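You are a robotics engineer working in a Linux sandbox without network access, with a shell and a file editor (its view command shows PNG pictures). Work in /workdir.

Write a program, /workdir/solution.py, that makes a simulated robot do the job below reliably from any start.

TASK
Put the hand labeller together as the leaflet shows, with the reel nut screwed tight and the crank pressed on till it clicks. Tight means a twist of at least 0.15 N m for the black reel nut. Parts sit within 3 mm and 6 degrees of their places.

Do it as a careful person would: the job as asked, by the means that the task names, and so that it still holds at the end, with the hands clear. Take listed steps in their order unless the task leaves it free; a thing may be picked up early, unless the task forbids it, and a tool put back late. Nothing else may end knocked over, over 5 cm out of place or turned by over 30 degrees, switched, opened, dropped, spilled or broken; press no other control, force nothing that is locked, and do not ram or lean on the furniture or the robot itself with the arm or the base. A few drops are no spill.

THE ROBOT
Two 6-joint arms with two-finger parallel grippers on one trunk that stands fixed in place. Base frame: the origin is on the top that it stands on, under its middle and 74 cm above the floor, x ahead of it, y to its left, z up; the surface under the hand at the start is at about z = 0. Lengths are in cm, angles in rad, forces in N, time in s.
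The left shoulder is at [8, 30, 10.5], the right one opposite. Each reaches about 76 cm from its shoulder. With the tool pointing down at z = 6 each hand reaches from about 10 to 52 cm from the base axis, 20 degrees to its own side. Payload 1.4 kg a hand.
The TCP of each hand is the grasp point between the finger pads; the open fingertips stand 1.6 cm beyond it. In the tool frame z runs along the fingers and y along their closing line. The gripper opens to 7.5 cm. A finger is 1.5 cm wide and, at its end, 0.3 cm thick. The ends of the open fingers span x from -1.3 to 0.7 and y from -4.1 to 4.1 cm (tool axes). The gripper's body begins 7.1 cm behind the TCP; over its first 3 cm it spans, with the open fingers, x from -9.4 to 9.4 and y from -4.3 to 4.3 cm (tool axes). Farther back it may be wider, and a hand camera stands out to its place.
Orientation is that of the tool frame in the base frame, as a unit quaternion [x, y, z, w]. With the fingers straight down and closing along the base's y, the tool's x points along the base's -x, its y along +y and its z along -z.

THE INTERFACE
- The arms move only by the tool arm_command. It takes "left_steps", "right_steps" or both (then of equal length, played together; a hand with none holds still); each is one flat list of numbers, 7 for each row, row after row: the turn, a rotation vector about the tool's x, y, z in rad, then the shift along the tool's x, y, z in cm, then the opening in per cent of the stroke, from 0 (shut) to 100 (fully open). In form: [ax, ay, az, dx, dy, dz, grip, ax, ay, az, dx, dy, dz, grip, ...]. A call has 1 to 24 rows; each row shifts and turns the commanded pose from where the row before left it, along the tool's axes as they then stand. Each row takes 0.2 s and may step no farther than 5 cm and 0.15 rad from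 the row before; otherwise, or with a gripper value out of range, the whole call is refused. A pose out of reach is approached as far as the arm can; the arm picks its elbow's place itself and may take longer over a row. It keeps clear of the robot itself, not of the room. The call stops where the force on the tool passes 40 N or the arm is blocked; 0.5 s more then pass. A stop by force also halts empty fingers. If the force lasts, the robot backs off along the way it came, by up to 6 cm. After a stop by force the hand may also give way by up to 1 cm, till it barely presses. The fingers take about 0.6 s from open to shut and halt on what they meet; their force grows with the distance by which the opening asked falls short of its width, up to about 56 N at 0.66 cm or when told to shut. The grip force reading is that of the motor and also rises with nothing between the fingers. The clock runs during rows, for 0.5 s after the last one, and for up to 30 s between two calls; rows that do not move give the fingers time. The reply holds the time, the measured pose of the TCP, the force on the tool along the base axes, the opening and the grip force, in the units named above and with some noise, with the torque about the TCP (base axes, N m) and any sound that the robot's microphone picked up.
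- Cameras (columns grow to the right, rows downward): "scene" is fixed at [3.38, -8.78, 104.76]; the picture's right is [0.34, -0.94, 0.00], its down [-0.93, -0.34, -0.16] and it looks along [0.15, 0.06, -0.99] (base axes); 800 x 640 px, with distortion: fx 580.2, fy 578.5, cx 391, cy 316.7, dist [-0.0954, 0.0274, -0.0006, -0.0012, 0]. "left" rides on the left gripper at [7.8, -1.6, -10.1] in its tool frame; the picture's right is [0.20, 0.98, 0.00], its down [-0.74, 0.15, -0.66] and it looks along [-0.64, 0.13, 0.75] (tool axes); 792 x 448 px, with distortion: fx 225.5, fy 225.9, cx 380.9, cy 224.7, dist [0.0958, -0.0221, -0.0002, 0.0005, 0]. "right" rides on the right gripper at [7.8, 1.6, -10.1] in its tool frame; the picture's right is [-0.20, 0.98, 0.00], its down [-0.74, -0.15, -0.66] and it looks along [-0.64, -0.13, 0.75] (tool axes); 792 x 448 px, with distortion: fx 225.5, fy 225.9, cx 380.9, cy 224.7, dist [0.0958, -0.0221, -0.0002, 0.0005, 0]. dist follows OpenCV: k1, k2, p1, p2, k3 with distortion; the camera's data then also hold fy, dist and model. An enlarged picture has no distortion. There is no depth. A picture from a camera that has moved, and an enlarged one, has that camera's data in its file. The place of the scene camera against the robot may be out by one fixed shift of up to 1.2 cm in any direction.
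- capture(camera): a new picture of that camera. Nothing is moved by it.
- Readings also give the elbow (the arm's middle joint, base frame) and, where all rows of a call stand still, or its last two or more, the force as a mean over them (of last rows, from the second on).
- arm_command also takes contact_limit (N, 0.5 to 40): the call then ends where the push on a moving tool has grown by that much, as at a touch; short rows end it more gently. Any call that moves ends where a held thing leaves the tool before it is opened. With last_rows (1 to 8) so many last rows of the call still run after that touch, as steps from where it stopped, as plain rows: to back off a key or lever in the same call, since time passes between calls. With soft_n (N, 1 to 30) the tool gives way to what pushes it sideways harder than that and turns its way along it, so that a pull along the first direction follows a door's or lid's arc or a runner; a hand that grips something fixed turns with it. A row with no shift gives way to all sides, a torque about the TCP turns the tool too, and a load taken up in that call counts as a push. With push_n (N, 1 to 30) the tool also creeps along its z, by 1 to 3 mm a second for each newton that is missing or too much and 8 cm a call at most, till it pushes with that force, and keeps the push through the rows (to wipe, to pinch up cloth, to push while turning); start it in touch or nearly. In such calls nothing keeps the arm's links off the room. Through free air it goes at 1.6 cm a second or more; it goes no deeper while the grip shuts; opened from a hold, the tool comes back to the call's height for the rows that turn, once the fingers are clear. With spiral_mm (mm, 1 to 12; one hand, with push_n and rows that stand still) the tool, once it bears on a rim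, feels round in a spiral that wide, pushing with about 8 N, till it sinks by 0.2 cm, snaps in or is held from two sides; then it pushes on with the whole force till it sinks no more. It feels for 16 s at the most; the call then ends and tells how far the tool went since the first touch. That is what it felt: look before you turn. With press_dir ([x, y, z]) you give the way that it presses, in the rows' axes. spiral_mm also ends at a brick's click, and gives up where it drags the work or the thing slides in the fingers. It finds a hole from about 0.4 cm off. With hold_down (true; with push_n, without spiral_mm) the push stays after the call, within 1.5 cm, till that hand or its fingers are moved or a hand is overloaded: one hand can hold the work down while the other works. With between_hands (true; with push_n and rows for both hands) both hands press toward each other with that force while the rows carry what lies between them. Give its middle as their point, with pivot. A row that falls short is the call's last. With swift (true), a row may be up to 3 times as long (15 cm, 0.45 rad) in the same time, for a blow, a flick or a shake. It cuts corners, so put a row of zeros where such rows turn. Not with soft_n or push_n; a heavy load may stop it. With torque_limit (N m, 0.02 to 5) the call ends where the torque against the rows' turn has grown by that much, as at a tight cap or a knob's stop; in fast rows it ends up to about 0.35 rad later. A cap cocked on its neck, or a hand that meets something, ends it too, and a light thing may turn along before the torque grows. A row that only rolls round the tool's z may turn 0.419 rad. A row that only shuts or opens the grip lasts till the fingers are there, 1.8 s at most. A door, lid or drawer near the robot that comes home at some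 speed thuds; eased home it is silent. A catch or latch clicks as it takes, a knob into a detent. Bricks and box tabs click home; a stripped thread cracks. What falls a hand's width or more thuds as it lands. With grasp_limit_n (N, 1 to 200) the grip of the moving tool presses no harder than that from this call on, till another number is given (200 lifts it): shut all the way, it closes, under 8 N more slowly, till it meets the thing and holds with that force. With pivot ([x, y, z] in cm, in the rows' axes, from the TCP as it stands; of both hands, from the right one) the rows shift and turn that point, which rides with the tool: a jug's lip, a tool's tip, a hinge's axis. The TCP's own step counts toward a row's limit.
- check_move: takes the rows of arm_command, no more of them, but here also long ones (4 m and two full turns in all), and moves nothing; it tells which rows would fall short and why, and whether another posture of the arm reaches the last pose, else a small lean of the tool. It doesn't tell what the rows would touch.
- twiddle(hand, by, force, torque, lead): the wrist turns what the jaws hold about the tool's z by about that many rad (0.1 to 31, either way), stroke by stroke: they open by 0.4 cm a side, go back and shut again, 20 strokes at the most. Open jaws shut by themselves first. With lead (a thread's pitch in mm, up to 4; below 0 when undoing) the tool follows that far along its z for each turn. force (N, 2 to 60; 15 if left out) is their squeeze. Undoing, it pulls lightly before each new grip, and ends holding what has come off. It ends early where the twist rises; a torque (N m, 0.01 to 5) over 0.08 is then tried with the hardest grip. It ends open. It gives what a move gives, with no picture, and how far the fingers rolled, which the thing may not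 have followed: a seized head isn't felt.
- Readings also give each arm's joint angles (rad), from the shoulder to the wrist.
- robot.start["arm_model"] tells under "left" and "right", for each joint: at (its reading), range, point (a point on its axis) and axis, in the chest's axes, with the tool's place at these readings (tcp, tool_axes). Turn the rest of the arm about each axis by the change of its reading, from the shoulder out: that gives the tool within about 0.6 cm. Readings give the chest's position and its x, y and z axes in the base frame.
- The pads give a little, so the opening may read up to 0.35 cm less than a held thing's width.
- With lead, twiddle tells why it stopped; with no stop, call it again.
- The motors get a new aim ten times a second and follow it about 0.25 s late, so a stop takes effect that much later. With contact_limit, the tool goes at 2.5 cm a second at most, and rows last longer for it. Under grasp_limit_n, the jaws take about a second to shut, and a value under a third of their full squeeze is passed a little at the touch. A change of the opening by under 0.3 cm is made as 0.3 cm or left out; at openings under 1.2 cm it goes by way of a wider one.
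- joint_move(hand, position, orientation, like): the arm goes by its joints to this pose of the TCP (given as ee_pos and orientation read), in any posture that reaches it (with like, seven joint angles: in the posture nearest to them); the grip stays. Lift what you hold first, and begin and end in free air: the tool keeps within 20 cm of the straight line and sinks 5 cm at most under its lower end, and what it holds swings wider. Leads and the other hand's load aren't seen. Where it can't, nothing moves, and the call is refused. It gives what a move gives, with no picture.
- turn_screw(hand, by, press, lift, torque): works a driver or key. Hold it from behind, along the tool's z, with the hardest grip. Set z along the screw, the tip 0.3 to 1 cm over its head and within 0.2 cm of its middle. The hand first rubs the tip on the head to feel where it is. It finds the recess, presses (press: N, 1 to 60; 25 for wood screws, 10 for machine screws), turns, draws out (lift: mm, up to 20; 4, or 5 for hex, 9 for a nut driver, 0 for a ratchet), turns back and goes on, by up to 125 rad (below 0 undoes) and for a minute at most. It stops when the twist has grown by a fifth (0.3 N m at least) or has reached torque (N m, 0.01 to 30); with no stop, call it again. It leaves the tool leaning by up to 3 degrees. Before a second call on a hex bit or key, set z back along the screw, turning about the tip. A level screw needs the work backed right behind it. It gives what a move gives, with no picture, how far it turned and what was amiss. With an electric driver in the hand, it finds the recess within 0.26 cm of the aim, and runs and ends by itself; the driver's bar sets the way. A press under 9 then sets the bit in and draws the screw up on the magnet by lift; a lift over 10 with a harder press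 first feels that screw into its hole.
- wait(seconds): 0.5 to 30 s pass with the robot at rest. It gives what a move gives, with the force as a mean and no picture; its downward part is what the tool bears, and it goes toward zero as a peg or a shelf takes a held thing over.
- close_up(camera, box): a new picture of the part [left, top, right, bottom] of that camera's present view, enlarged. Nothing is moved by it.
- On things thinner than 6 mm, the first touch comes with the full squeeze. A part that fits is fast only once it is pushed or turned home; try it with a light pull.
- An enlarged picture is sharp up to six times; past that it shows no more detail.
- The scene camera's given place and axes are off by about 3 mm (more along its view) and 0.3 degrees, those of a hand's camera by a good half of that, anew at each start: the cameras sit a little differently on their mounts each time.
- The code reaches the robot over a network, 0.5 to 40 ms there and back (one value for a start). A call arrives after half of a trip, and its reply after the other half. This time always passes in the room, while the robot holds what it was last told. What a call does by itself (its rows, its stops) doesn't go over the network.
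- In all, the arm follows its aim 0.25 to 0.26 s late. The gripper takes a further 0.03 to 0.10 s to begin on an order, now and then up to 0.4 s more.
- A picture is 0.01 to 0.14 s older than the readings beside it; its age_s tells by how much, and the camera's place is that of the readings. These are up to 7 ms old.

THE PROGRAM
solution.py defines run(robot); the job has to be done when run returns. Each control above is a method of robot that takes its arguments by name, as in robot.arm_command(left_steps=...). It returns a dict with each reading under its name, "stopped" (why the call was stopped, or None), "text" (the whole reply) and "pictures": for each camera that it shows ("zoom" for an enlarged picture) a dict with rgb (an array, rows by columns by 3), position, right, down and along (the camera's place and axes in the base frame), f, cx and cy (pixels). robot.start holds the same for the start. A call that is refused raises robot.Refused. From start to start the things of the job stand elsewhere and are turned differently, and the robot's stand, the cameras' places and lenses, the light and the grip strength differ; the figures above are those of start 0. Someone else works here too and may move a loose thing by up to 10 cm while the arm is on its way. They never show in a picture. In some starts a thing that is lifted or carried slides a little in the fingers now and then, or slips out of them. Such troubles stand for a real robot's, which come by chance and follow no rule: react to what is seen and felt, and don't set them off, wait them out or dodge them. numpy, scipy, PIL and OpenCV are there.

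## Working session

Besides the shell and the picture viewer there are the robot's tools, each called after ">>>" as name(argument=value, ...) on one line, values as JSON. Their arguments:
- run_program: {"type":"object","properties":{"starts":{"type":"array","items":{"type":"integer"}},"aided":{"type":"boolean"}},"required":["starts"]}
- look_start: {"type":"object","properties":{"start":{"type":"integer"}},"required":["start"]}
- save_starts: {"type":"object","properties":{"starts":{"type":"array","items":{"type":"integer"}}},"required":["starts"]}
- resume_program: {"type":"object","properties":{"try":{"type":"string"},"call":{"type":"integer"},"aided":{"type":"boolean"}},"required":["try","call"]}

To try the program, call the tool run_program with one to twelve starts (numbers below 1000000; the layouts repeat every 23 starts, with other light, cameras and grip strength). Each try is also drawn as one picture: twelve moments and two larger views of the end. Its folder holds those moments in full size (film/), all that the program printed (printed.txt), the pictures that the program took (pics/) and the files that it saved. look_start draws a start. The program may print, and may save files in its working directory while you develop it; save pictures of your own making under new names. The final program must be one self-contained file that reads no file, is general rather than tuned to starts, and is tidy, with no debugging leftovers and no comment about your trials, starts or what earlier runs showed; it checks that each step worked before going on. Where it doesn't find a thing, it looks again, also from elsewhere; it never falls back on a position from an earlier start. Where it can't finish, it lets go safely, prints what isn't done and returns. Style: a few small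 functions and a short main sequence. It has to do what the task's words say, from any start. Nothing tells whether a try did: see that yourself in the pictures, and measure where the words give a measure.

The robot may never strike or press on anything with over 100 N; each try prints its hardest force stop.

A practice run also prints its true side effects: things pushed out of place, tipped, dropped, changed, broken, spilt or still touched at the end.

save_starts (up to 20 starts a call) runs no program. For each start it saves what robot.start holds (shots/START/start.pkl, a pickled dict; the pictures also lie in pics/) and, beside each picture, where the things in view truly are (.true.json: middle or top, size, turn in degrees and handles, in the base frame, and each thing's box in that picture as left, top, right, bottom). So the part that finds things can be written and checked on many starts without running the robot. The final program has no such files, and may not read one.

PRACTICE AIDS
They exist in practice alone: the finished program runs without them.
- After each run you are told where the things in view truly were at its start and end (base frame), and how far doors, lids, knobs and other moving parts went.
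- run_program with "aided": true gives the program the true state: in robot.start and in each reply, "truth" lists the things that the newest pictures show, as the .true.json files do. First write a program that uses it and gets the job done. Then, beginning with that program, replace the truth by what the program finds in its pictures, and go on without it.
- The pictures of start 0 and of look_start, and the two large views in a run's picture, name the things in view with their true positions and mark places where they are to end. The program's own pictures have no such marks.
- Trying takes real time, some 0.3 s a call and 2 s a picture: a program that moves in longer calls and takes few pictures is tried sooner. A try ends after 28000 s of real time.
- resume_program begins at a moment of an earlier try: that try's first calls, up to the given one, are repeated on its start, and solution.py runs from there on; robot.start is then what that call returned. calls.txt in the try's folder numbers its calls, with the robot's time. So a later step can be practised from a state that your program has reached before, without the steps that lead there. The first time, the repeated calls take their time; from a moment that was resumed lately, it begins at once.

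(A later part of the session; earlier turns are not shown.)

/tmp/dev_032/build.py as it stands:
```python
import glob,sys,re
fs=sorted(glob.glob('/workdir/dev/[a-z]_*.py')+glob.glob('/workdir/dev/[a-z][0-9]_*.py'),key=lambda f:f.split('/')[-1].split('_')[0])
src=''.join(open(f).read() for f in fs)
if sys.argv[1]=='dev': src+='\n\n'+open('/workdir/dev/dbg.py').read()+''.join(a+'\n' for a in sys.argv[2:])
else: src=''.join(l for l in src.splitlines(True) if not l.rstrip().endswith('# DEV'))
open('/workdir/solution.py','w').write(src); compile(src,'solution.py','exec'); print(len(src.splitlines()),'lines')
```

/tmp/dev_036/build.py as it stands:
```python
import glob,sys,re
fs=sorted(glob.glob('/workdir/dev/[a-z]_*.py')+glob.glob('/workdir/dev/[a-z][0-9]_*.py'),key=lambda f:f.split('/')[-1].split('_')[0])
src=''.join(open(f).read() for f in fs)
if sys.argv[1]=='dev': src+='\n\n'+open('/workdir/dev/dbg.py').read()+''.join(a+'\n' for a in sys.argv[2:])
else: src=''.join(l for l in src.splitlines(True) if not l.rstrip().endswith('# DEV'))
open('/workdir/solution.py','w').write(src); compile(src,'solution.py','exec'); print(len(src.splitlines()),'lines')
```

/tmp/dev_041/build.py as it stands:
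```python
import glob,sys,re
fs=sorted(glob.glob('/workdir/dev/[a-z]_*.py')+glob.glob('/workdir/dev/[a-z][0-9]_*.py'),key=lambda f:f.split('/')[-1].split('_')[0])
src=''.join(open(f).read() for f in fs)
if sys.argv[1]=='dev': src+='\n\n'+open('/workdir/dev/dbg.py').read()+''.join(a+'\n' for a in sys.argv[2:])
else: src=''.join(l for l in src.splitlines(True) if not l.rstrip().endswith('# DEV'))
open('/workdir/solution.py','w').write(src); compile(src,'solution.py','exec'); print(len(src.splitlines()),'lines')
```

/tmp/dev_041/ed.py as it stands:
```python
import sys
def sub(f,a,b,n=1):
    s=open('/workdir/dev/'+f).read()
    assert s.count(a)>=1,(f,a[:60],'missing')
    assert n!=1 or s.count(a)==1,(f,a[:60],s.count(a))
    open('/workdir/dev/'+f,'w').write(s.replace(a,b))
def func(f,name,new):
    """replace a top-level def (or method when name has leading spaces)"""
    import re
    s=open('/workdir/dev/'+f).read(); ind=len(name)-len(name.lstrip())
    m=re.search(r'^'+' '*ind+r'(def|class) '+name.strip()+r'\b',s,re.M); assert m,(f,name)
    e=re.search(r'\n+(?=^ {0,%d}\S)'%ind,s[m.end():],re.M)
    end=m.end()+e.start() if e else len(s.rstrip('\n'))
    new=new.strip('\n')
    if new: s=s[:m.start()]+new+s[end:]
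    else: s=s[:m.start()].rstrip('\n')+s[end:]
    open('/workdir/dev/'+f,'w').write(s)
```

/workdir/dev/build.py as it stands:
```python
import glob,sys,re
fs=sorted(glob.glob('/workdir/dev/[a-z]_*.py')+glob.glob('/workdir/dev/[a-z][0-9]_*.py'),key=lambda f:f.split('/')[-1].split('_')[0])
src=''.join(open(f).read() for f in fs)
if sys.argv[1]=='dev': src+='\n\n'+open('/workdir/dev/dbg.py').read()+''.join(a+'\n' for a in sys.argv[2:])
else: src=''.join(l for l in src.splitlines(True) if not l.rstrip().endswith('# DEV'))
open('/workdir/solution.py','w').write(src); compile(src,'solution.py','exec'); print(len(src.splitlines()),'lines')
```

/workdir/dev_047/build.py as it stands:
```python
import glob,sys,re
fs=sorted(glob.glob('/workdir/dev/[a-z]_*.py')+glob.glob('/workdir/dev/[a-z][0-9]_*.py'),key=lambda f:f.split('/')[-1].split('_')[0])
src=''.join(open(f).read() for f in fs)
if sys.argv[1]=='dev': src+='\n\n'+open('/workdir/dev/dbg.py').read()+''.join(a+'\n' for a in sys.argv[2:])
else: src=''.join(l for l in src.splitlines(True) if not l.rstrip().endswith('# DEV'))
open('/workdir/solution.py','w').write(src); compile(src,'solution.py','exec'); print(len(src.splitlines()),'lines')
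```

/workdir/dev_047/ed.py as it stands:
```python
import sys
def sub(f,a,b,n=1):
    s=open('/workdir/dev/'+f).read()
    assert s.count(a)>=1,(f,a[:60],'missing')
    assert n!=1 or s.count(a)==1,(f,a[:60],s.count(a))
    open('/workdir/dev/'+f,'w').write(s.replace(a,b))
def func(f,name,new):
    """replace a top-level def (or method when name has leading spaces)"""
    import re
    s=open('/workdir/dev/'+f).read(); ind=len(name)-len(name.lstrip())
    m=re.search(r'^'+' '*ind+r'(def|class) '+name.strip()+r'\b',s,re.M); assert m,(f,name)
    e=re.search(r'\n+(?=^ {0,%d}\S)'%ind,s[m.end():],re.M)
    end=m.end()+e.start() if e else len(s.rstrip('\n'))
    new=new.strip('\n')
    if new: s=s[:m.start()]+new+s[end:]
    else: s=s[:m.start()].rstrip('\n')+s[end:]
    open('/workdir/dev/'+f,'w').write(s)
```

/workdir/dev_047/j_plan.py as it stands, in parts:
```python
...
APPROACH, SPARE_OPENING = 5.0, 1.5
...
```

>>> run_program(starts=[1,3,4,6,7,9,10,12,14,16,20,22])

```text
start 1: the program crashed; ended at 210 s after 164 calls; force stops 0; side effects: none; picture: runs/048_start1/film.png
truly, at the start (base frame, cm): labeller base middle [32.8, -8.6, 4.3], turned -90.0 degrees; grey reel hub middle [41.8, 23.7, 2.1], turned -118.0 degrees; ampoule label roll middle [34.2, 9.9, 1.9], turned -90.0 degrees; red reel cover middle [24.0, 22.3, 1.5], turned 38.0 degrees; white guide roller middle [21.0, -11.4, 2.2], turned 112.0 degrees; white guide roller middle [15.3, 6.3, 1.4], turned 102.0 degrees; steel peel plate middle [45.8, -14.5, 2.5], turned -90.0 degrees; blue take-up spool middle [30.6, -39.5, 2.3], turned 58.0 degrees; black drive drum middle [44.4, -22.0, 2.8], turned 82.0 degrees; orange ampoule nest middle [18.2, -22.1, 1.3], turned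 170.0 degrees; black reel nut middle [47.6, 0.8, 1.5], turned 7.0 degrees; crank middle [32.1, -32.6, 1.8], turned 26.0 degrees; labeller work board middle [34.8, -8.6, 1.0], turned -90.0 degrees; labeller leaflet middle [62.5, -7.0, 13.3], turned -90.0 degrees; red tape gun middle [24.9, 68.5, 2.9], turned 0.0 degrees
truly, at the end (base frame, cm): labeller base middle [32.8, -8.6, 4.3], turned -90.0 degrees; grey reel hub middle [41.8, 23.7, 2.1], turned -118.0 degrees; ampoule label roll middle [34.2, 9.9, 1.9], turned -90.0 degrees; red reel cover middle [24.0, 22.3, 1.5], turned 38.0 degrees; white guide roller middle [30.9, -9.0, 3.7], turned 112.0 degrees; steel peel plate middle [36.5, -11.9, 2.5], turned -89.0 degrees; blue take-up spool middle [30.6, -39.5, 2.3], turned 58.0 degrees; black drive drum middle [44.4, -22.0, 2.8], turned 82.0 degrees; orange ampoule nest middle [28.7, -17.8, 3.1], turned -90.0 degrees; black reel nut middle [47.6, 0.8, 1.5], turned 7.0 degrees; crank middle [32.1, -32.6, 1.8], turned 26.0 degrees; labeller work board middle [34.8, -8.6, 1.0], turned -90.0 degrees; labeller leaflet middle [62.5, -7.0, 13.3], turned -90.0 degrees
Trouble: dropped the peel plate
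Traceback (most recent call last):
  File "solution.py", line 1955, in run
    persist(bench, steps[0][1], 10)
    ~~~~~~~^^^^^^^^^^^^^^^^^^^^^^^^
  File "solution.py", line 1918, in persist
    return action(bench)
  File "solution.py", line 1759, in put_on
    fetch(bench, step, shunned)
    ~~~~~^^^^^^^^^^^^^^^^^^^^^^
  File "solution.py", line 1748, in fetch
    if not take(bench, arm, thing, grasp):
           ~~~~^^^^^^^^^^^^^^^^^^^^^^^^^^
  File "solution.py", line 1570, in take
    if not measure(bench, views, thing, guess, thing.kind.rests * (height == APPROACH)):
                                               ~~~~~~~~~~~~~~~~~^~~~~~~~~~~~~~~~~~~~~~
TypeError: can't multiply sequence by non-int of type 'numpy.bool'

start 3: the program crashed; ended at 218 s after 179 calls; force stops 0; side effects: none; picture: runs/048_start3/film.png
truly, at the start (base frame, cm): labeller base middle [33.0, -2.0, 4.3], turned -90.0 degrees; grey reel hub middle [30.9, 28.1, 2.1], turned 110.0 degrees; ampoule label roll middle [45.8, 8.5, 1.9], turned -10.0 degrees; red reel cover middle [12.1, 15.1, 0.7], turned -124.0 degrees; white guide roller middle [22.0, 6.0, 2.2], turned -73.0 degrees; white guide roller middle [15.3, -12.3, 1.4], turned -51.0 degrees; steel peel plate middle [46.0, -8.0, 2.5], turned -90.0 degrees; blue take-up spool middle [32.4, -20.6, 2.3], turned -66.0 degrees; black drive drum middle [48.4, -23.6, 2.8], turned -68.0 degrees; orange ampoule nest middle [9.2, -14.0, 0.8], turned -17.0 degrees; black reel nut middle [32.5, 17.9, 1.5], turned -116.0 degrees; crank middle [31.4, -32.5, 1.8], turned -102.0 degrees; labeller work board middle [35.0, -2.0, 1.0], turned -90.0 degrees; labeller leaflet middle [61.9, 3.1, 13.3], turned -88.0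 degrees
truly, at the end (base frame, cm): labeller base middle [33.0, -2.0, 4.3], turned -90.0 degrees; grey reel hub middle [30.9, 28.1, 2.1], turned 110.0 degrees; ampoule label roll middle [45.8, 8.5, 1.9], turned -10.0 degrees; red reel cover middle [12.1, 15.1, 0.7], turned -124.0 degrees; white guide roller middle [27.8, 1.6, 3.7], turned -57.0 degrees; white guide roller middle [31.2, -2.4, 3.7], turned -50.0 degrees; steel peel plate middle [30.7, -5.5, 3.1], turned -90.0 degrees; blue take-up spool middle [32.4, -20.6, 2.3], turned -66.0 degrees; black drive drum middle [48.4, -23.6, 2.8], turned -68.0 degrees; orange ampoule nest middle [28.9, -11.2, 3.1], turned -90.0 degrees; black reel nut middle [32.5, 17.9, 1.5], turned -116.0 degrees; crank middle [31.4, -32.5, 1.8], turned -102.0 degrees; labeller work board middle [35.0, -2.0, 1.0], turned -90.0 degrees; labeller leaflet middle [61.9, 3.1, 13.3], turned -88.0 degrees
Trouble: dropped the peel plate
Traceback (most recent call last):
  File "solution.py", line 1955, in run
    persist(bench, steps[0][1], 10)
    ~~~~~~~^^^^^^^^^^^^^^^^^^^^^^^^
  File "solution.py", line 1918, in persist
    return action(bench)
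  File "solution.py", line 1759, in put_on
    fetch(bench, step, shunned)
    ~~~~~^^^^^^^^^^^^^^^^^^^^^^
  File "solution.py", line 1748, in fetch
    if not take(bench, arm, thing, grasp):
           ~~~~^^^^^^^^^^^^^^^^^^^^^^^^^^
  File "solution.py", line 1570, in take
    if not measure(bench, views, thing, guess, thing.kind.rests * (height == APPROACH)):
                                               ~~~~~~~~~~~~~~~~~^~~~~~~~~~~~~~~~~~~~~~
TypeError: can't multiply sequence by non-int of type 'numpy.bool'

start 4: the program crashed; ended at 479 s after 494 calls; force stops 0; side effects: none; picture: runs/048_start4/film.png
truly, at the start (base frame, cm): labeller base middle [32.9, -9.6, 4.3], turned -90.0 degrees; grey reel hub middle [50.3, 19.9, 2.1], turned 106.0 degrees; ampoule label roll middle [34.5, 8.9, 1.9], turned -90.0 degrees; red reel cover middle [24.3, 20.6, 1.5], turned 41.0 degrees; white guide roller middle [13.6, -7.4, 1.4], turned 14.0 degrees; white guide roller middle [29.8, -37.8, 2.2], turned 102.0 degrees; steel peel plate middle [45.9, -15.7, 2.5], turned -90.0 degrees; blue take-up spool middle [44.2, -39.6, 2.3], turned 92.0 degrees; black drive drum middle [48.2, -25.1, 2.8], turned -172.0 degrees; orange ampoule nest middle [20.7, -33.8, 1.6], turned 126.0 degrees; black reel nut middle [49.4, -7.3, 1.5], turned 51.0 degrees; crank middle [30.6, -27.0, 1.8], turned -106.0 degrees; labeller work board middle [34.9, -9.6, 1.0], turned -90.0 degrees; labeller leaflet middle [62.5, -12.0, 13.3], turned -90.0 degrees; red tape gun middle [24.9, 63.5, 2.9], turned 0.0 degrees
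truly, at the end (base frame, cm): labeller base middle [32.9, -9.6, 4.3], turned -90.0 degrees; grey reel hub middle [50.3, 19.9, 2.1], turned 106.0 degrees; ampoule label roll middle [34.5, 8.9, 1.9], turned -90.0 degrees; red reel cover middle [24.3, 20.6, 1.5], turned 41.0 degrees; white guide roller middle [31.1, -10.0, 3.7], turned -19.0 degrees; white guide roller middle [27.7, -6.0, 3.7], turned 161.0 degrees; steel peel plate middle [31.0, -14.3, 3.0], turned 10.0 degrees; blue take-up spool middle [44.2, -39.6, 2.3], turned 92.0 degrees; orange ampoule nest middle [28.8, -18.8, 3.1], turned -91.0 degrees; black reel nut middle [49.4, -7.3, 1.5], turned 51.0 degrees; crank middle [30.6, -27.0, 1.8], turned -106.0 degrees; labeller work board middle [34.9, -9.6, 1.0], turned -90.0 degrees; labeller leaflet middle [62.5, -12.0, 13.3], turned -90.0 degrees
Trouble: the arm doesn't get there
Trouble: dropped the peel plate
Trouble: dropped the peel plate
Traceback (most recent call last):
  File "solution.py", line 1955, in run
    persist(bench, steps[0][1], 10)
    ~~~~~~~^^^^^^^^^^^^^^^^^^^^^^^^
  File "solution.py", line 1918, in persist
    return action(bench)
  File "solution.py", line 1759, in put_on
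    fetch(bench, step, shunned)
    ~~~~~^^^^^^^^^^^^^^^^^^^^^^
  File "solution.py", line 1748, in fetch
    if not take(bench, arm, thing, grasp):
           ~~~~^^^^^^^^^^^^^^^^^^^^^^^^^^
  File "solution.py", line 1570, in take
    if not measure(bench, views, thing, guess, thing.kind.rests * (height == APPROACH)):
                                               ~~~~~~~~~~~~~~~~~^~~~~~~~~~~~~~~~~~~~~~
TypeError: can't multiply sequence by non-int of type 'numpy.bool'

start 6: the program crashed; ended at 234 s after 179 calls; force stops 0; side effects: none; picture: runs/048_start6/film.png
truly, at the start (base frame, cm): labeller base middle [33.0, 8.0, 4.3], turned -90.0 degrees; grey reel hub middle [32.9, 40.4, 2.1], turned -70.0 degrees; ampoule label roll middle [34.5, 26.5, 1.9], turned -90.0 degrees; red reel cover middle [11.0, 14.7, 0.7], turned -115.0 degrees; white guide roller middle [16.1, -2.5, 1.4], turned -172.0 degrees; white guide roller middle [12.5, 1.7, 1.4], turned 33.0 degrees; steel peel plate middle [46.0, 2.0, 2.5], turned -90.0 degrees; blue take-up spool middle [47.5, -25.6, 2.1], turned -149.0 degrees; black drive drum middle [37.7, -11.7, 2.8], turned 42.0 degrees; orange ampoule nest middle [28.2, -24.2, 1.6], turned 33.0 degrees; black reel nut middle [41.9, 29.0, 1.5], turned 87.0 degrees; crank middle [30.8, -10.6, 1.8], turned -87.0 degrees; labeller work board middle [35.0, 8.0, 1.0], turned -90.0 degrees; labeller leaflet middle [62.1, 8.2, 13.3], turned -89.0 degrees
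truly, at the end (base frame, cm): labeller base middle [33.0, 8.0, 4.3], turned -90.0 degrees; grey reel hub middle [32.9, 40.4, 2.1], turned -70.0 degrees; ampoule label roll middle [34.5, 26.5, 1.9], turned -90.0 degrees; red reel cover middle [11.0, 14.7, 0.7], turned -115.0 degrees; white guide roller middle [27.8, 11.6, 3.7], turned -143.0 degrees; white guide roller middle [31.2, 7.6, 3.7], turned 108.0 degrees; steel peel plate middle [38.7, 1.5, 2.5], turned -83.0 degrees; blue take-up spool middle [47.5, -25.6, 2.1], turned -149.0 degrees; black drive drum middle [37.7, -11.7, 2.8], turned 42.0 degrees; orange ampoule nest middle [29.0, -1.2, 3.1], turned -90.0 degrees; black reel nut middle [41.9, 29.0, 1.5], turned 87.0 degrees; crank middle [30.8, -10.6, 1.8], turned -87.0 degrees; labeller work board middle [35.0, 8.0, 1.0], turned -90.0 degrees; labeller leaflet middle [62.1, 8.2, 13.3], turned -89.0 degrees
Trouble: dropped the peel plate
Traceback (most recent call last):
  File "solution.py", line 1955, in run
    persist(bench, steps[0][1], 10)
    ~~~~~~~^^^^^^^^^^^^^^^^^^^^^^^^
  File "solution.py", line 1918, in persist
    return action(bench)
  File "solution.py", line 1759, in put_on
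    fetch(bench, step, shunned)
    ~~~~~^^^^^^^^^^^^^^^^^^^^^^
  File "solution.py", line 1748, in fetch
    if not take(bench, arm, thing, grasp):
           ~~~~^^^^^^^^^^^^^^^^^^^^^^^^^^
  File "solution.py", line 1570, in take
    if not measure(bench, views, thing, guess, thing.kind.rests * (height == APPROACH)):
                                               ~~~~~~~~~~~~~~~~~^~~~~~~~~~~~~~~~~~~~~~
TypeError: can't multiply sequence by non-int of type 'numpy.bool'

start 7: the program crashed; ended at 502 s after 346 calls; force stops 0; side effects: none; picture: runs/048_start7/film.png
truly, at the start (base frame, cm): labeller base middle [28.0, 8.0, 4.3], turned -90.0 degrees; grey reel hub middle [44.4, 38.3, 2.1], turned 142.0 degrees; ampoule label roll middle [29.5, 26.5, 1.9], turned -90.0 degrees; red reel cover middle [20.7, 38.6, 1.5], turned -166.0 degrees; white guide roller middle [11.3, -0.3, 1.4], turned -114.0 degrees; white guide roller middle [8.3, -9.4, 1.4], turned -138.0 degrees; steel peel plate middle [41.0, 2.0, 2.5], turned -90.0 degrees; blue take-up spool middle [26.8, -13.0, 2.3], turned 74.0 degrees; black drive drum middle [39.4, -3.9, 2.8], turned -96.0 degrees; orange ampoule nest middle [18.0, -15.2, 1.6], turned -3.0 degrees; black reel nut middle [43.1, 10.2, 1.5], turned -161.0 degrees; crank middle [33.6, -18.1, 1.8], turned 96.0 degrees; labeller work board middle [30.0, 8.0, 1.0], turned -90.0 degrees; labeller leaflet middle [57.5, 8.0, 13.3], turned -90.0 degrees
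truly, at the end (base frame, cm): labeller base middle [28.0, 8.0, 4.3], turned -90.0 degrees; grey reel hub middle [44.4, 38.3, 2.1], turned 142.0 degrees; ampoule label roll middle [29.5, 26.5, 1.9], turned -90.0 degrees; red reel cover middle [20.7, 38.6, 1.5], turned -166.0 degrees; white guide roller middle [26.2, 7.6, 3.7], turned -24.0 degrees; white guide roller middle [22.8, 11.6, 3.7], turned -158.0 degrees; steel peel plate middle [28.7, 4.6, 4.0], turned -90.0 degrees; blue take-up spool middle [26.8, -13.0, 2.3], turned 74.0 degrees; black drive drum middle [39.4, -3.9, 2.8], turned -96.0 degrees; orange ampoule nest middle [24.0, -1.2, 3.1], turned -90.0 degrees; black reel nut middle [43.1, 10.2, 1.5], turned -161.0 degrees; crank middle [33.6, -18.1, 1.8], turned 96.0 degrees; labeller work board middle [30.0, 8.0, 1.0], turned -90.0 degrees; labeller leaflet middle [57.5, 8.0, 13.3], turned -90.0 degrees
Trouble: dropped the peel plate
Traceback (most recent call last):
  File "solution.py", line 1955, in run
    persist(bench, steps[0][1], 10)
    ~~~~~~~^^^^^^^^^^^^^^^^^^^^^^^^
  File "solution.py", line 1918, in persist
    return action(bench)
  File "solution.py", line 1759, in put_on
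    fetch(bench, step, shunned)
    ~~~~~^^^^^^^^^^^^^^^^^^^^^^
  File "solution.py", line 1748, in fetch
    if not take(bench, arm, thing, grasp):
           ~~~~^^^^^^^^^^^^^^^^^^^^^^^^^^
  File "solution.py", line 1570, in take
    if not measure(bench, views, thing, guess, thing.kind.rests * (height == APPROACH)):
                                               ~~~~~~~~~~~~~~~~~^~~~~~~~~~~~~~~~~~~~~~
TypeError: can't multiply sequence by non-int of type 'numpy.bool'

start 9: the program ran to its end; ended at 710 s after 578 calls; force stops 0; side effects: none; picture: runs/048_start9/film.png
truly, at the start (base frame, cm): labeller base middle [28.0, 13.0, 4.3], turned -90.0 degrees; grey reel hub middle [40.9, 39.8, 2.1], turned -90.0 degrees; ampoule label roll middle [42.0, 13.5, 1.9], turned 173.0 degrees; red reel cover middle [5.1, 15.7, 0.7], turned -158.0 degrees; white guide roller middle [8.5, 5.8, 1.4], turned -96.0 degrees; white guide roller middle [13.5, 6.0, 0.9], turned 90.0 degrees; steel peel plate middle [41.0, 7.0, 2.5], turned -90.0 degrees; blue take-up spool middle [31.9, -19.2, 2.3], turned 15.0 degrees; black drive drum middle [36.6, -4.0, 2.8], turned 2.0 degrees; orange ampoule nest middle [15.6, -17.7, 1.6], turned 135.0 degrees; black reel nut middle [35.6, 29.6, 1.5], turned -135.0 degrees; crank middle [29.5, -11.8, 2.8], turned -90.0 degrees; labeller work board middle [30.0, 13.0, 1.0], turned -90.0 degrees; labeller leaflet middle [57.3, 11.6, 13.3], turned -91.0 degrees
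truly, at the end (base frame, cm): labeller base middle [28.0, 13.0, 4.3], turned -90.0 degrees; grey reel hub middle [40.9, 39.8, 2.1], turned -90.0 degrees; ampoule label roll middle [42.0, 13.5, 1.9], turned 173.0 degrees; red reel cover middle [5.1, 15.7, 0.7], turned -158.0 degrees; white guide roller middle [26.2, 12.6, 3.7], turned -21.0 degrees; white guide roller middle [22.8, 16.6, 3.7], turned -12.0 degrees; steel peel plate middle [24.0, 9.4, 4.0], turned -89.0 degrees; blue take-up spool middle [31.9, -19.2, 2.3], turned 15.0 degrees; black drive drum middle [36.6, -4.0, 2.8], turned 2.0 degrees; orange ampoule nest middle [23.9, 3.8, 3.1], turned -90.0 degrees; black reel nut middle [35.6, 29.6, 1.5], turned -135.0 degrees; crank middle [29.5, -11.8, 2.8], turned -90.0 degrees
Trouble: dropped the peel plate
Trouble: dropped the peel plate

start 10: the program crashed; ended at 249 s after 232 calls; force stops 0; side effects: none; picture: runs/048_start10/film.png
truly, at the start (base frame, cm): labeller base middle [33.1, -10.1, 4.3], turned -90.0 degrees; grey reel hub middle [38.9, 21.4, 2.1], turned -27.0 degrees; ampoule label roll middle [39.6, 10.0, 1.9], turned 50.0 degrees; red reel cover middle [23.4, 13.2, 1.5], turned -161.0 degrees; white guide roller middle [21.7, -10.6, 2.2], turned -7.0 degrees; white guide roller middle [12.6, -16.7, 1.4], turned -79.0 degrees; steel peel plate middle [46.1, -16.2, 2.5], turned -90.0 degrees; blue take-up spool middle [38.1, -37.3, 2.3], turned -62.0 degrees; black drive drum middle [44.6, -9.9, 2.8], turned -70.0 degrees; orange ampoule nest middle [30.1, -39.6, 1.6], turned 90.0 degrees; black reel nut middle [43.7, -22.4, 1.5], turned -32.0 degrees; crank middle [41.9, -44.0, 1.5], turned 2.0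 degrees; labeller work board middle [35.1, -10.1, 1.0], turned -90.0 degrees; labeller leaflet middle [62.3, -13.3, 13.3], turned -89.0 degrees; red tape gun middle [24.9, 63.5, 2.9], turned 0.0 degrees
truly, at the end (base frame, cm): labeller base middle [33.1, -10.1, 4.3], turned -90.0 degrees; grey reel hub middle [38.9, 21.4, 2.1], turned -27.0 degrees; ampoule label roll middle [39.6, 10.0, 1.9], turned 50.0 degrees; red reel cover middle [23.4, 13.2, 1.5], turned -161.0 degrees; white guide roller middle [31.4, -10.4, 3.7], turned -22.0 degrees; white guide roller middle [28.0, -6.4, 3.7], turned -50.0 degrees; steel peel plate middle [43.4, -14.7, 1.0], turned -90.0 degrees; blue take-up spool middle [38.1, -37.3, 2.3], turned -62.0 degrees; black drive drum middle [44.6, -9.9, 2.8], turned -70.0 degrees; orange ampoule nest middle [29.0, -19.3, 3.1], turned -90.0 degrees; black reel nut middle [43.7, -22.4, 1.5], turned -32.0 degrees; crank middle [41.9, -44.0, 1.5], turned 2.0 degrees; labeller work board middle [35.1, -10.1, 1.0], turned -90.0 degrees; labeller leaflet middle [62.3, -13.3, 13.3], turned -89.0 degrees
Trouble: dropped the peel plate
Traceback (most recent call last):
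  File "solution.py", line 1955, in run
    persist(bench, steps[0][1], 10)
    ~~~~~~~^^^^^^^^^^^^^^^^^^^^^^^^
  File "solution.py", line 1918, in persist
    return action(bench)
  File "solution.py", line 1759, in put_on
    fetch(bench, step, shunned)
    ~~~~~^^^^^^^^^^^^^^^^^^^^^^
  File "solution.py", line 1748, in fetch
    if not take(bench, arm, thing, grasp):
           ~~~~^^^^^^^^^^^^^^^^^^^^^^^^^^
  File "solution.py", line 1570, in take
    if not measure(bench, views, thing, guess, thing.kind.rests * (height == APPROACH)):
                                               ~~~~~~~~~~~~~~~~~^~~~~~~~~~~~~~~~~~~~~~
TypeError: can't multiply sequence by non-int of type 'numpy.bool'

start 12: the program crashed; ended at 375 s after 318 calls; force stops 0; side effects: none; picture: runs/048_start12/film.png
truly, at the start (base frame, cm): labeller base middle [33.0, -2.0, 4.3], turned -90.0 degrees; grey reel hub middle [47.8, 26.8, 2.1], turned 29.0 degrees; ampoule label roll middle [36.0, 17.9, 1.9], turned 41.0 degrees; red reel cover middle [17.2, 5.2, 1.2], turned 123.0 degrees; white guide roller middle [8.0, 15.1, 1.4], turned -167.0 degrees; white guide roller middle [26.7, -24.6, 2.2], turned -127.0 degrees; steel peel plate middle [46.0, -8.0, 2.5], turned -90.0 degrees; blue take-up spool middle [41.1, -30.2, 2.3], turned 167.0 degrees; black drive drum middle [45.8, -19.0, 2.8], turned -5.0 degrees; orange ampoule nest middle [13.9, -16.1, 0.8], turned 17.0 degrees; black reel nut middle [47.3, 3.5, 1.5], turned -160.0 degrees; crank middle [31.9, -32.6, 1.8], turned -62.0 degrees; labeller work board middle [35.0, -2.0, 1.0], turned -90.0 degrees; labeller leaflet middle [62.0, -5.0, 13.3], turned -91.0 degrees
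truly, at the end (base frame, cm): labeller base middle [33.0, -2.0, 4.3], turned -90.0 degrees; grey reel hub middle [47.8, 26.8, 2.1], turned 29.0 degrees; ampoule label roll middle [36.0, 17.9, 1.9], turned 41.0 degrees; red reel cover middle [17.2, 5.2, 1.2], turned 123.0 degrees; white guide roller middle [27.8, 1.6, 3.7], turned 180.0 degrees; white guide roller middle [31.2, -2.4, 3.7], turned -80.0 degrees; steel peel plate middle [30.8, -5.4, 3.1], turned -90.0 degrees; blue take-up spool middle [41.1, -30.2, 2.3], turned 167.0 degrees; black drive drum middle [45.8, -19.0, 2.8], turned -5.0 degrees; orange ampoule nest middle [28.9, -11.2, 3.1], turned -90.0 degrees; black reel nut middle [47.3, 3.5, 1.5], turned -160.0 degrees; crank middle [31.9, -32.6, 1.8], turned -62.0 degrees; labeller work board middle [35.0, -2.0, 1.0], turned -90.0 degrees; labeller leaflet middle [62.0, -5.0, 13.3], turned -91.0 degrees
Trouble: dropped the peel plate
Trouble: the peel plate isn't where it was
Trouble: dropped the peel plate
Traceback (most recent call last):
  File "solution.py", line 1955, in run
    persist(bench, steps[0][1], 10)
    ~~~~~~~^^^^^^^^^^^^^^^^^^^^^^^^
  File "solution.py", line 1918, in persist
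    return action(bench)
  File "solution.py", line 1759, in put_on
    fetch(bench, step, shunned)
    ~~~~~^^^^^^^^^^^^^^^^^^^^^^
  File "solution.py", line 1748, in fetch
    if not take(bench, arm, thing, grasp):
           ~~~~^^^^^^^^^^^^^^^^^^^^^^^^^^
  File "solution.py", line 1570, in take
    if not measure(bench, views, thing, guess, thing.kind.rests * (height == APPROACH)):
                                               ~~~~~~~~~~~~~~~~~^~~~~~~~~~~~~~~~~~~~~~
TypeError: can't multiply sequence by non-int of type 'numpy.bool'

start 14: the program crashed; ended at 273 s after 230 calls; force stops 0; side effects: none; picture: runs/048_start14/film.png
truly, at the start (base frame, cm): labeller base middle [32.6, -12.7, 4.3], turned -89.0 degrees; grey reel hub middle [47.8, 15.6, 2.1], turned 4.0 degrees; ampoule label roll middle [42.0, 5.7, 1.9], turned -158.0 degrees; red reel cover middle [17.3, 17.2, 1.3], turned 136.0 degrees; white guide roller middle [12.3, -2.6, 1.4], turned -36.0 degrees; white guide roller middle [11.8, -8.8, 1.4], turned -23.0 degrees; steel peel plate middle [45.7, -18.5, 2.5], turned -89.0 degrees; blue take-up spool middle [47.5, -40.8, 2.3], turned 38.0 degrees; black drive drum middle [46.8, -25.4, 2.8], turned -71.0 degrees; orange ampoule nest middle [23.4, -36.6, 1.6], turned -156.0 degrees; black reel nut middle [49.2, 5.1, 1.5], turned -97.0 degrees; crank middle [32.1, -44.9, 1.8], turned 1.0 degrees; labeller work board middle [34.6, -12.7, 1.0], turned -89.0 degrees; labeller leaflet middle [62.5, -12.0, 13.3], turned -90.0 degrees; red tape gun middle [24.9, 63.5, 2.9], turned 0.0 degrees
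truly, at the end (base frame, cm): labeller base middle [32.6, -12.7, 4.3], turned -89.0 degrees; grey reel hub middle [47.8, 15.6, 2.1], turned 4.0 degrees; ampoule label roll middle [42.0, 5.7, 1.9], turned -158.0 degrees; red reel cover middle [17.3, 17.2, 1.3], turned 136.0 degrees; white guide roller middle [30.8, -13.1, 3.7], turned -79.0 degrees; white guide roller middle [27.3, -9.2, 3.7], turned -68.0 degrees; steel peel plate middle [30.4, -16.5, 3.1], turned -89.0 degrees; blue take-up spool middle [47.5, -40.8, 2.3], turned 38.0 degrees; black drive drum middle [46.8, -25.4, 2.8], turned -71.0 degrees; orange ampoule nest middle [28.7, -22.0, 3.1], turned -89.0 degrees; black reel nut middle [49.2, 5.1, 1.5], turned -97.0 degrees; crank middle [32.1, -44.9, 1.8], turned 1.0 degrees; labeller work board middle [34.6, -12.7, 1.0], turned -89.0 degrees; labeller leaflet middle [62.5, -12.0, 13.3], turned -90.0 degrees
Trouble: the white roller isn't where it was
Trouble: dropped the peel plate
Traceback (most recent call last):
  File "solution.py", line 1955, in run
    persist(bench, steps[0][1], 10)
    ~~~~~~~^^^^^^^^^^^^^^^^^^^^^^^^
  File "solution.py", line 1918, in persist
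    return action(bench)
  File "solution.py", line 1759, in put_on
    fetch(bench, step, shunned)
    ~~~~~^^^^^^^^^^^^^^^^^^^^^^
  File "solution.py", line 1748, in fetch
    if not take(bench, arm, thing, grasp):
           ~~~~^^^^^^^^^^^^^^^^^^^^^^^^^^
  File "solution.py", line 1570, in take
    if not measure(bench, views, thing, guess, thing.kind.rests * (height == APPROACH)):
                                               ~~~~~~~~~~~~~~~~~^~~~~~~~~~~~~~~~~~~~~~
TypeError: can't multiply sequence by non-int of type 'numpy.bool'

start 16: the program crashed; ended at 309 s after 350 calls; force stops 0; side effects: none; picture: runs/048_start16/film.png
truly, at the start (base frame, cm): labeller base middle [28.0, -2.0, 4.3], turned -90.0 degrees; grey reel hub middle [44.5, 28.7, 2.1], turned 64.0 degrees; ampoule label roll middle [41.3, 7.8, 1.9], turned -178.0 degrees; red reel cover middle [25.5, 29.4, 1.5], turned 20.0 degrees; white guide roller middle [13.6, 15.7, 0.9], turned 87.0 degrees; white guide roller middle [10.5, 2.5, 1.4], turned -61.0 degrees; steel peel plate middle [41.0, -8.0, 2.5], turned -90.0 degrees; blue take-up spool middle [45.6, -34.6, 2.1], turned -71.0 degrees; black drive drum middle [42.0, -16.5, 2.8], turned -115.0 degrees; orange ampoule nest middle [16.8, -4.5, 1.6], turned 111.0 degrees; black reel nut middle [31.3, 17.9, 1.5], turned 47.0 degrees; crank middle [27.3, -35.7, 1.5], turned -160.0 degrees; labeller work board middle [30.0, -2.0, 1.0], turned -90.0 degrees; labeller leaflet middle [56.8, 0.0, 13.3], turned -90.0 degrees
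truly, at the end (base frame, cm): labeller base middle [28.0, -2.0, 4.3], turned -90.0 degrees; grey reel hub middle [44.5, 28.7, 2.1], turned 64.0 degrees; ampoule label roll middle [41.3, 7.8, 1.9], turned -178.0 degrees; red reel cover middle [25.5, 29.4, 1.5], turned 20.0 degrees; white guide roller middle [22.8, 1.6, 3.7], turned -105.0 degrees; white guide roller middle [26.2, -2.4, 3.7], turned -78.0 degrees; steel peel plate middle [38.5, -5.4, 1.0], turned -90.0 degrees; blue take-up spool middle [45.6, -34.6, 2.1], turned -71.0 degrees; black drive drum middle [42.0, -16.5, 2.8], turned -115.0 degrees; orange ampoule nest middle [24.0, -11.2, 3.1], turned -91.0 degrees; black reel nut middle [31.3, 17.9, 1.5], turned 47.0 degrees; crank middle [27.3, -35.7, 1.5], turned -160.0 degrees; labeller work board middle [30.0, -2.0, 1.0], turned -90.0 degrees; labeller leaflet middle [56.8, 0.0, 13.3], turned -90.0 degrees
Trouble: dropped the peel plate
Traceback (most recent call last):
  File "solution.py", line 1955, in run
    persist(bench, steps[0][1], 10)
    ~~~~~~~^^^^^^^^^^^^^^^^^^^^^^^^
  File "solution.py", line 1918, in persist
    return action(bench)
  File "solution.py", line 1759, in put_on
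    fetch(bench, step, shunned)
    ~~~~~^^^^^^^^^^^^^^^^^^^^^^
  File "solution.py", line 1748, in fetch
    if not take(bench, arm, thing, grasp):
           ~~~~^^^^^^^^^^^^^^^^^^^^^^^^^^
  File "solution.py", line 1570, in take
    if not measure(bench, views, thing, guess, thing.kind.rests * (height == APPROACH)):
                                               ~~~~~~~~~~~~~~~~~^~~~~~~~~~~~~~~~~~~~~~
TypeError: can't multiply sequence by non-int of type 'numpy.bool'

start 20: the program crashed; ended at 328 s after 390 calls; force stops 0; side effects: none; picture: runs/048_start20/film.png
truly, at the start (base frame, cm): labeller base middle [33.0, -6.8, 4.3], turned -90.0 degrees; grey reel hub middle [38.3, 22.5, 2.1], turned 10.0 degrees; ampoule label roll middle [34.6, 11.7, 1.9], turned -90.0 degrees; red reel cover middle [12.8, -7.0, 0.7], turned 88.0 degrees; white guide roller middle [25.4, 15.6, 2.2], turned 105.0 degrees; white guide roller middle [23.4, -39.1, 2.2], turned -113.0 degrees; steel peel plate middle [46.0, -12.9, 2.5], turned -90.0 degrees; blue take-up spool middle [47.5, -32.7, 2.3], turned -90.0 degrees; black drive drum middle [47.1, 1.9, 2.8], turned -173.0 degrees; orange ampoule nest middle [29.0, -36.1, 1.6], turned 100.0 degrees; black reel nut middle [47.6, 13.2, 1.5], turned 4.0 degrees; crank middle [35.6, -38.7, 1.8], turned 5.0 degrees; labeller work board middle [35.0, -6.8, 1.0], turned -90.0 degrees; labeller leaflet middle [62.1, -7.4, 13.3], turned -90.0 degrees; red tape gun middle [24.9, 68.5, 2.9], turned 0.0 degrees
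truly, at the end (base frame, cm): labeller base middle [33.0, -6.8, 4.3], turned -90.0 degrees; grey reel hub middle [38.3, 22.5, 2.1], turned 10.0 degrees; ampoule label roll middle [34.6, 11.7, 1.9], turned -90.0 degrees; red reel cover middle [12.8, -7.0, 0.7], turned 88.0 degrees; white guide roller middle [27.8, -3.2, 3.7], turned 77.0 degrees; white guide roller middle [31.2, -7.2, 3.7], turned -27.0 degrees; steel peel plate middle [34.5, -10.3, 2.5], turned -90.0 degrees; blue take-up spool middle [47.5, -32.7, 2.3], turned -90.0 degrees; black drive drum middle [47.1, 1.9, 2.8], turned -173.0 degrees; orange ampoule nest middle [28.9, -16.0, 3.1], turned -90.0 degrees; black reel nut middle [47.6, 13.2, 1.5], turned 4.0 degrees; crank middle [35.6, -38.7, 1.8], turned 5.0 degrees; labeller work board middle [35.0, -6.8, 1.0], turned -90.0 degrees; labeller leaflet middle [62.1, -7.4, 13.3], turned -90.0 degrees
Trouble: the orange nest isn't where it was
Trouble: dropped the peel plate
Traceback (most recent call last):
  File "solution.py", line 1955, in run
    persist(bench, steps[0][1], 10)
    ~~~~~~~^^^^^^^^^^^^^^^^^^^^^^^^
  File "solution.py", line 1918, in persist
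    return action(bench)
  File "solution.py", line 1759, in put_on
    fetch(bench, step, shunned)
    ~~~~~^^^^^^^^^^^^^^^^^^^^^^
  File "solution.py", line 1748, in fetch
    if not take(bench, arm, thing, grasp):
           ~~~~^^^^^^^^^^^^^^^^^^^^^^^^^^
  File "solution.py", line 1570, in take
    if not measure(bench, views, thing, guess, thing.kind.rests * (height == APPROACH)):
                                               ~~~~~~~~~~~~~~~~~^~~~~~~~~~~~~~~~~~~~~~
TypeError: can't multiply sequence by non-int of type 'numpy.bool'

start 22: the program crashed; ended at 210 s after 198 calls; force stops 0; side effects: none; picture: runs/048_start22/film.png
truly, at the start (base frame, cm): labeller base middle [33.0, -7.0, 4.3], turned -90.0 degrees; grey reel hub middle [48.1, 26.6, 2.0], turned 133.0 degrees; ampoule label roll middle [48.0, 9.7, 1.9], turned 86.0 degrees; red reel cover middle [12.7, 7.5, 0.7], turned -100.0 degrees; white guide roller middle [25.3, 17.8, 2.2], turned 18.0 degrees; white guide roller middle [16.2, -12.0, 1.4], turned 23.0 degrees; steel peel plate middle [46.0, -13.0, 2.5], turned -90.0 degrees; blue take-up spool middle [45.1, -39.1, 2.3], turned 119.0 degrees; black drive drum middle [47.9, -6.8, 2.8], turned -59.0 degrees; orange ampoule nest middle [23.7, -30.2, 1.6], turned -46.0 degrees; black reel nut middle [44.3, 2.3, 1.5], turned 39.0 degrees; crank middle [31.4, -28.8, 1.8], turned -127.0 degrees; labeller work board middle [35.0, -7.0, 1.0], turned -90.0 degrees; labeller leaflet middle [62.5, -7.0, 13.3], turned -90.0 degrees; red tape gun middle [24.9, 68.5, 2.9], turned 0.0 degrees
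truly, at the end (base frame, cm): labeller base middle [33.0, -7.0, 4.3], turned -90.0 degrees; grey reel hub middle [48.1, 26.6, 2.0], turned 133.0 degrees; ampoule label roll middle [48.0, 9.7, 1.9], turned 86.0 degrees; red reel cover middle [12.7, 7.5, 0.7], turned -100.0 degrees; white guide roller middle [27.8, -3.4, 3.7], turned -14.0 degrees; white guide roller middle [31.2, -7.4, 3.7], turned -21.0 degrees; steel peel plate middle [33.3, -10.3, 2.5], turned -90.0 degrees; blue take-up spool middle [45.1, -39.1, 2.3], turned 119.0 degrees; black drive drum middle [47.9, -6.8, 2.8], turned -59.0 degrees; orange ampoule nest middle [28.9, -16.2, 3.1], turned -90.0 degrees; black reel nut middle [44.3, 2.3, 1.5], turned 39.0 degrees; crank middle [31.4, -28.8, 1.8], turned -127.0 degrees; labeller work board middle [35.0, -7.0, 1.0], turned -90.0 degrees; labeller leaflet middle [62.5, -7.0, 13.3], turned -90.0 degrees
Trouble: dropped the peel plate
Traceback (most recent call last):
  File "solution.py", line 1955, in run
    persist(bench, steps[0][1], 10)
    ~~~~~~~^^^^^^^^^^^^^^^^^^^^^^^^
  File "solution.py", line 1918, in persist
    return action(bench)
  File "solution.py", line 1759, in put_on
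    fetch(bench, step, shunned)
    ~~~~~^^^^^^^^^^^^^^^^^^^^^^
  File "solution.py", line 1748, in fetch
    if not take(bench, arm, thing, grasp):
           ~~~~^^^^^^^^^^^^^^^^^^^^^^^^^^
  File "solution.py", line 1570, in take
    if not measure(bench, views, thing, guess, thing.kind.rests * (height == APPROACH)):
                                               ~~~~~~~~~~~~~~~~~^~~~~~~~~~~~~~~~~~~~~~
TypeError: can't multiply sequence by non-int of type 'numpy.bool'
```

```bash
cd /workdir; python3 - <<'E'
exec(open('dev/ed.py').read())
sub('k_steps.py',"thing.kind.rests * (height == APPROACH)):","thing.kind.rests if height == APPROACH else ()):")
E
python3 dev/summ.py 048 | cut -c1-420; n=$(grep -n "doesn't get there" runs/048_start4/log.txt | head -1 | cut -d: -f1); sed -n "$((n-12)),$((n+3))p" runs/048_start4/log.txt | cut -c1-200
```

```text
048_start1 [161 t207 r292  | 50 roller 1.1r l10...d.84 | 71 roller 1.0l l10...D.77 | 98 nest 5.0l l38...ddD.62 | 122 plate 2.2r l20F<DROP> [137 dropped the peel plate] | 155 plate 8.9l l45
048_start10 [225 t243 r382  | 58 roller 0.9r l0...D.84 | 84 roller 1.0r l0...D.83 | 155 nest 7.4r l0 HALT..D | 174 nest 1.3r l0...D.76 | 194 plate 1.5r l10.<DROP> [209 dropped the peel plate] | 220 plate 10.4r l52
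048_start12 [315 t372 r551  | 56 roller 1.0r l10...D.82 | 84 roller 1.0l l0...Ded.83 | 117 nest 4.6r l0...d.79 | 147 plate 1.8r l10.<DROP> [160 dropped the peel plate]<rest> | 216 plate 2.2r l20 [222 the peel plate isn't where it was]<rest> | 271 plate 7.2r l10.<DROP> [288 dropped the peel plate]<rest> | 311 plate 7.8r l10
048_start14 [227 t270 r401  | 55 roller 1.0r l10...D.84 | 79 roller 1.0r l10 [81 the white roller isn't where it was] | 99 roller 1.1r l0...d.85 | 126 nest 1.4r l0...d.77 | 150 plate 2.2r l10.<DROP> [166 dropped the peel plate]<rest> | 222 plate 10.0r l10
048_start16 [347 t307 r544  | 66 roller 1.1r l10...D.79 | 195 roller 12.3l l82 HALT..d | 215 roller 4.3l l59..Fdd.D.79 | 249 nest 2.6l l0...D.74 | 271 plate 1.8r l10.<DROP> [285 dropped the peel plate] | 341 plate 19.4r l82 HALT
048_start20 [388 t326 r534  | 56 roller 1.1r l10...D.84 | 78 roller 1.1l l10...d.82 | 188 nest 7.6r l0 HALT [193 the orange nest isn't where it was] | 253 nest 7.7r l0 HALT..d | 268 nest 1.5r l0F..D.80 | 292 plate 2.1r l20F<DROP> [304 dropped the peel plate] | 383 plate 20.2r l70 HALT
048_start22 [195 t208 r327  | 55 roller 1.0r l0...d.85 | 82 roller 1.0l l10...D.82 | 106 nest 1.3r l0...D.80 | 130 plate 1.7r l10F<DROP> [145 dropped the peel plate] | 190 plate 19.8r l94 HALT
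048_start3 [176 t216 r318  | 52 roller 1.1r l10...D.85 | 80 roller 1.0l l10...D.79 | 106 nest 4.0r l10F..dd.D.80 | 141 plate 2.0r l20.<DROP> [154 dropped the peel plate] | 171 plate 9.1l l45
048_start4 [492 t477 r713  | 60 roller 1.0r l10...D.85 | 87 roller 1.0r l10...D.82 | 109 nest 5.4r l10 [119 the arm doesn't get there] | 177 nest 7.6r l0 HALT..d | 199 nest 2.1r l0...d.80 | 223 plate 2.0r l10F<DROP> [237 dropped the peel plate]<rest> | 360 plate 1.8r l0F<DROP> [373 dropped the peel plate] | 488 plate 22.1r l90 HALT
048_start6 [175 t230 r320  | 60 roller 1.0l l0...d.82 | 89 roller 0.9l l0...d.83 | 112 nest 1.7r l0F..D.79 | 141 plate 2.1l l20.<DROP> [153 dropped the peel plate] | 171 plate 8.4r l52
048_start7 [343 t499 r713  | 54 roller 1.1l l0...D.83 | 79 roller 1.3l l10...D.81 | 99 nest 1.4r l0FF.D.81 | 123 plate 1.7r l20.<DROP> [141 dropped the peel plate]<rest><rest><rest> | 336 plate 6.6r l0
048_start9 [578 t710 r1054  | 92 roller 0.9l l0...d.83 | 176 roller 12.1r l94 HALT..d | 194 roller 4.1r l59...dd.76 | 223 nest 2.7l l20.F.dD.76 | 253 plate 1.4l l10.<DROP> [266 dropped the peel plate]<rest><rest><rest> | 491 plate 1.6l l10.<DROP> [503 dropped the peel plate]<rest> | 547 plate 7.0l l0F..DD.67
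[96 t144 r227] load plain 0.75 free 0.75 seen 65 w 1.67 plain [-0.    0.    0.   -0.06  0.01 -0.04] free [-0.    0.    0.   -0.06  0.01 -0.03] 
[96 t144 r227] travel right 1 [ 0.8   0.23  1.68  1.07 -0.01  0.03]
[99 t147 r233] load plain 0.78 free 0.78 seen 45 w 1.67 plain [-0.    0.    0.   -0.05  0.01 -0.05] free [-0.    0.    0.   -0.06  0.01 -0.04] 
[99 t147 r234] sight right score 0.70 seen 1019 reach 0.5 chi 1 [0.04 0.05 0.02] [ 0.   0.1 -0.1]
[103 t150 r240] load plain 0.76 free 0.76 seen 51 w 1.67 plain [-0.    0.    0.   -0.05  0.01 -0.04] free [-0.    0.    0.   -0.06  0.01 -0.03] 
[103 t150 r242] sight right score 0.68 seen 867 reach 0.5 chi 1 [0.01 0.01 0.03] [ 0.   0.1 -0. ]
[105 t154 r249] down 8 False [ 0.    0.   -0.   -0.08  0.02 -0.03] [0.4, -0.1, 5.6]
[108 t156 r253] on pin white roller 0.82 [ 0.   -0.   -0.   -0.05  0.01  0.11] 
[109 t156 r253] plan orange nest cost 5.4 right lean 10 grip 4.4 seat tilt 10
[109 t156 r253] travel right 0 [-0.69 -0.59  2.47  1.22 -0.16  1.83]
[112 t164 r263] measure orange nest flat 0.75 free 0.74 seen 172 sunk 0.00 [ 20.71 -33.85   1.64] free-flat [-0.01 -0.01  0.    0.02 -0.01  0.03] 
[112 t164 r264] measure orange nest flat 0.75 free 0.74 seen 172 sunk 0.00 [ 20.71 -33.85   1.64] free-flat [-0.01 -0.01  0.    0.02 -0.01  0.03] 
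[119 t171 r268] TROUBLE the arm doesn't get there
[123 t174 r271] park left 5 [0.11 0.11 0.03 0.04 0.04 0.02 0.11 0.13]
[123 t174 r271] travel left 0 [ 0.6  -1.35  2.75  0.    0.    0.  ]
[124 t178 r273] park right 0 [0.   0.07 0.   0.04 0.04 0.01 0.03 0.16]
```

```bash
cd /workdir; python3 dev/build.py dev "DROP=2; ONLY_DROP=['plate']; DO=['roller','nest','plate']"; python3 -m pyflakes solution.py 2>&1 | head
```

```text
2104 lines
python3.13: No module named pyflakes
```

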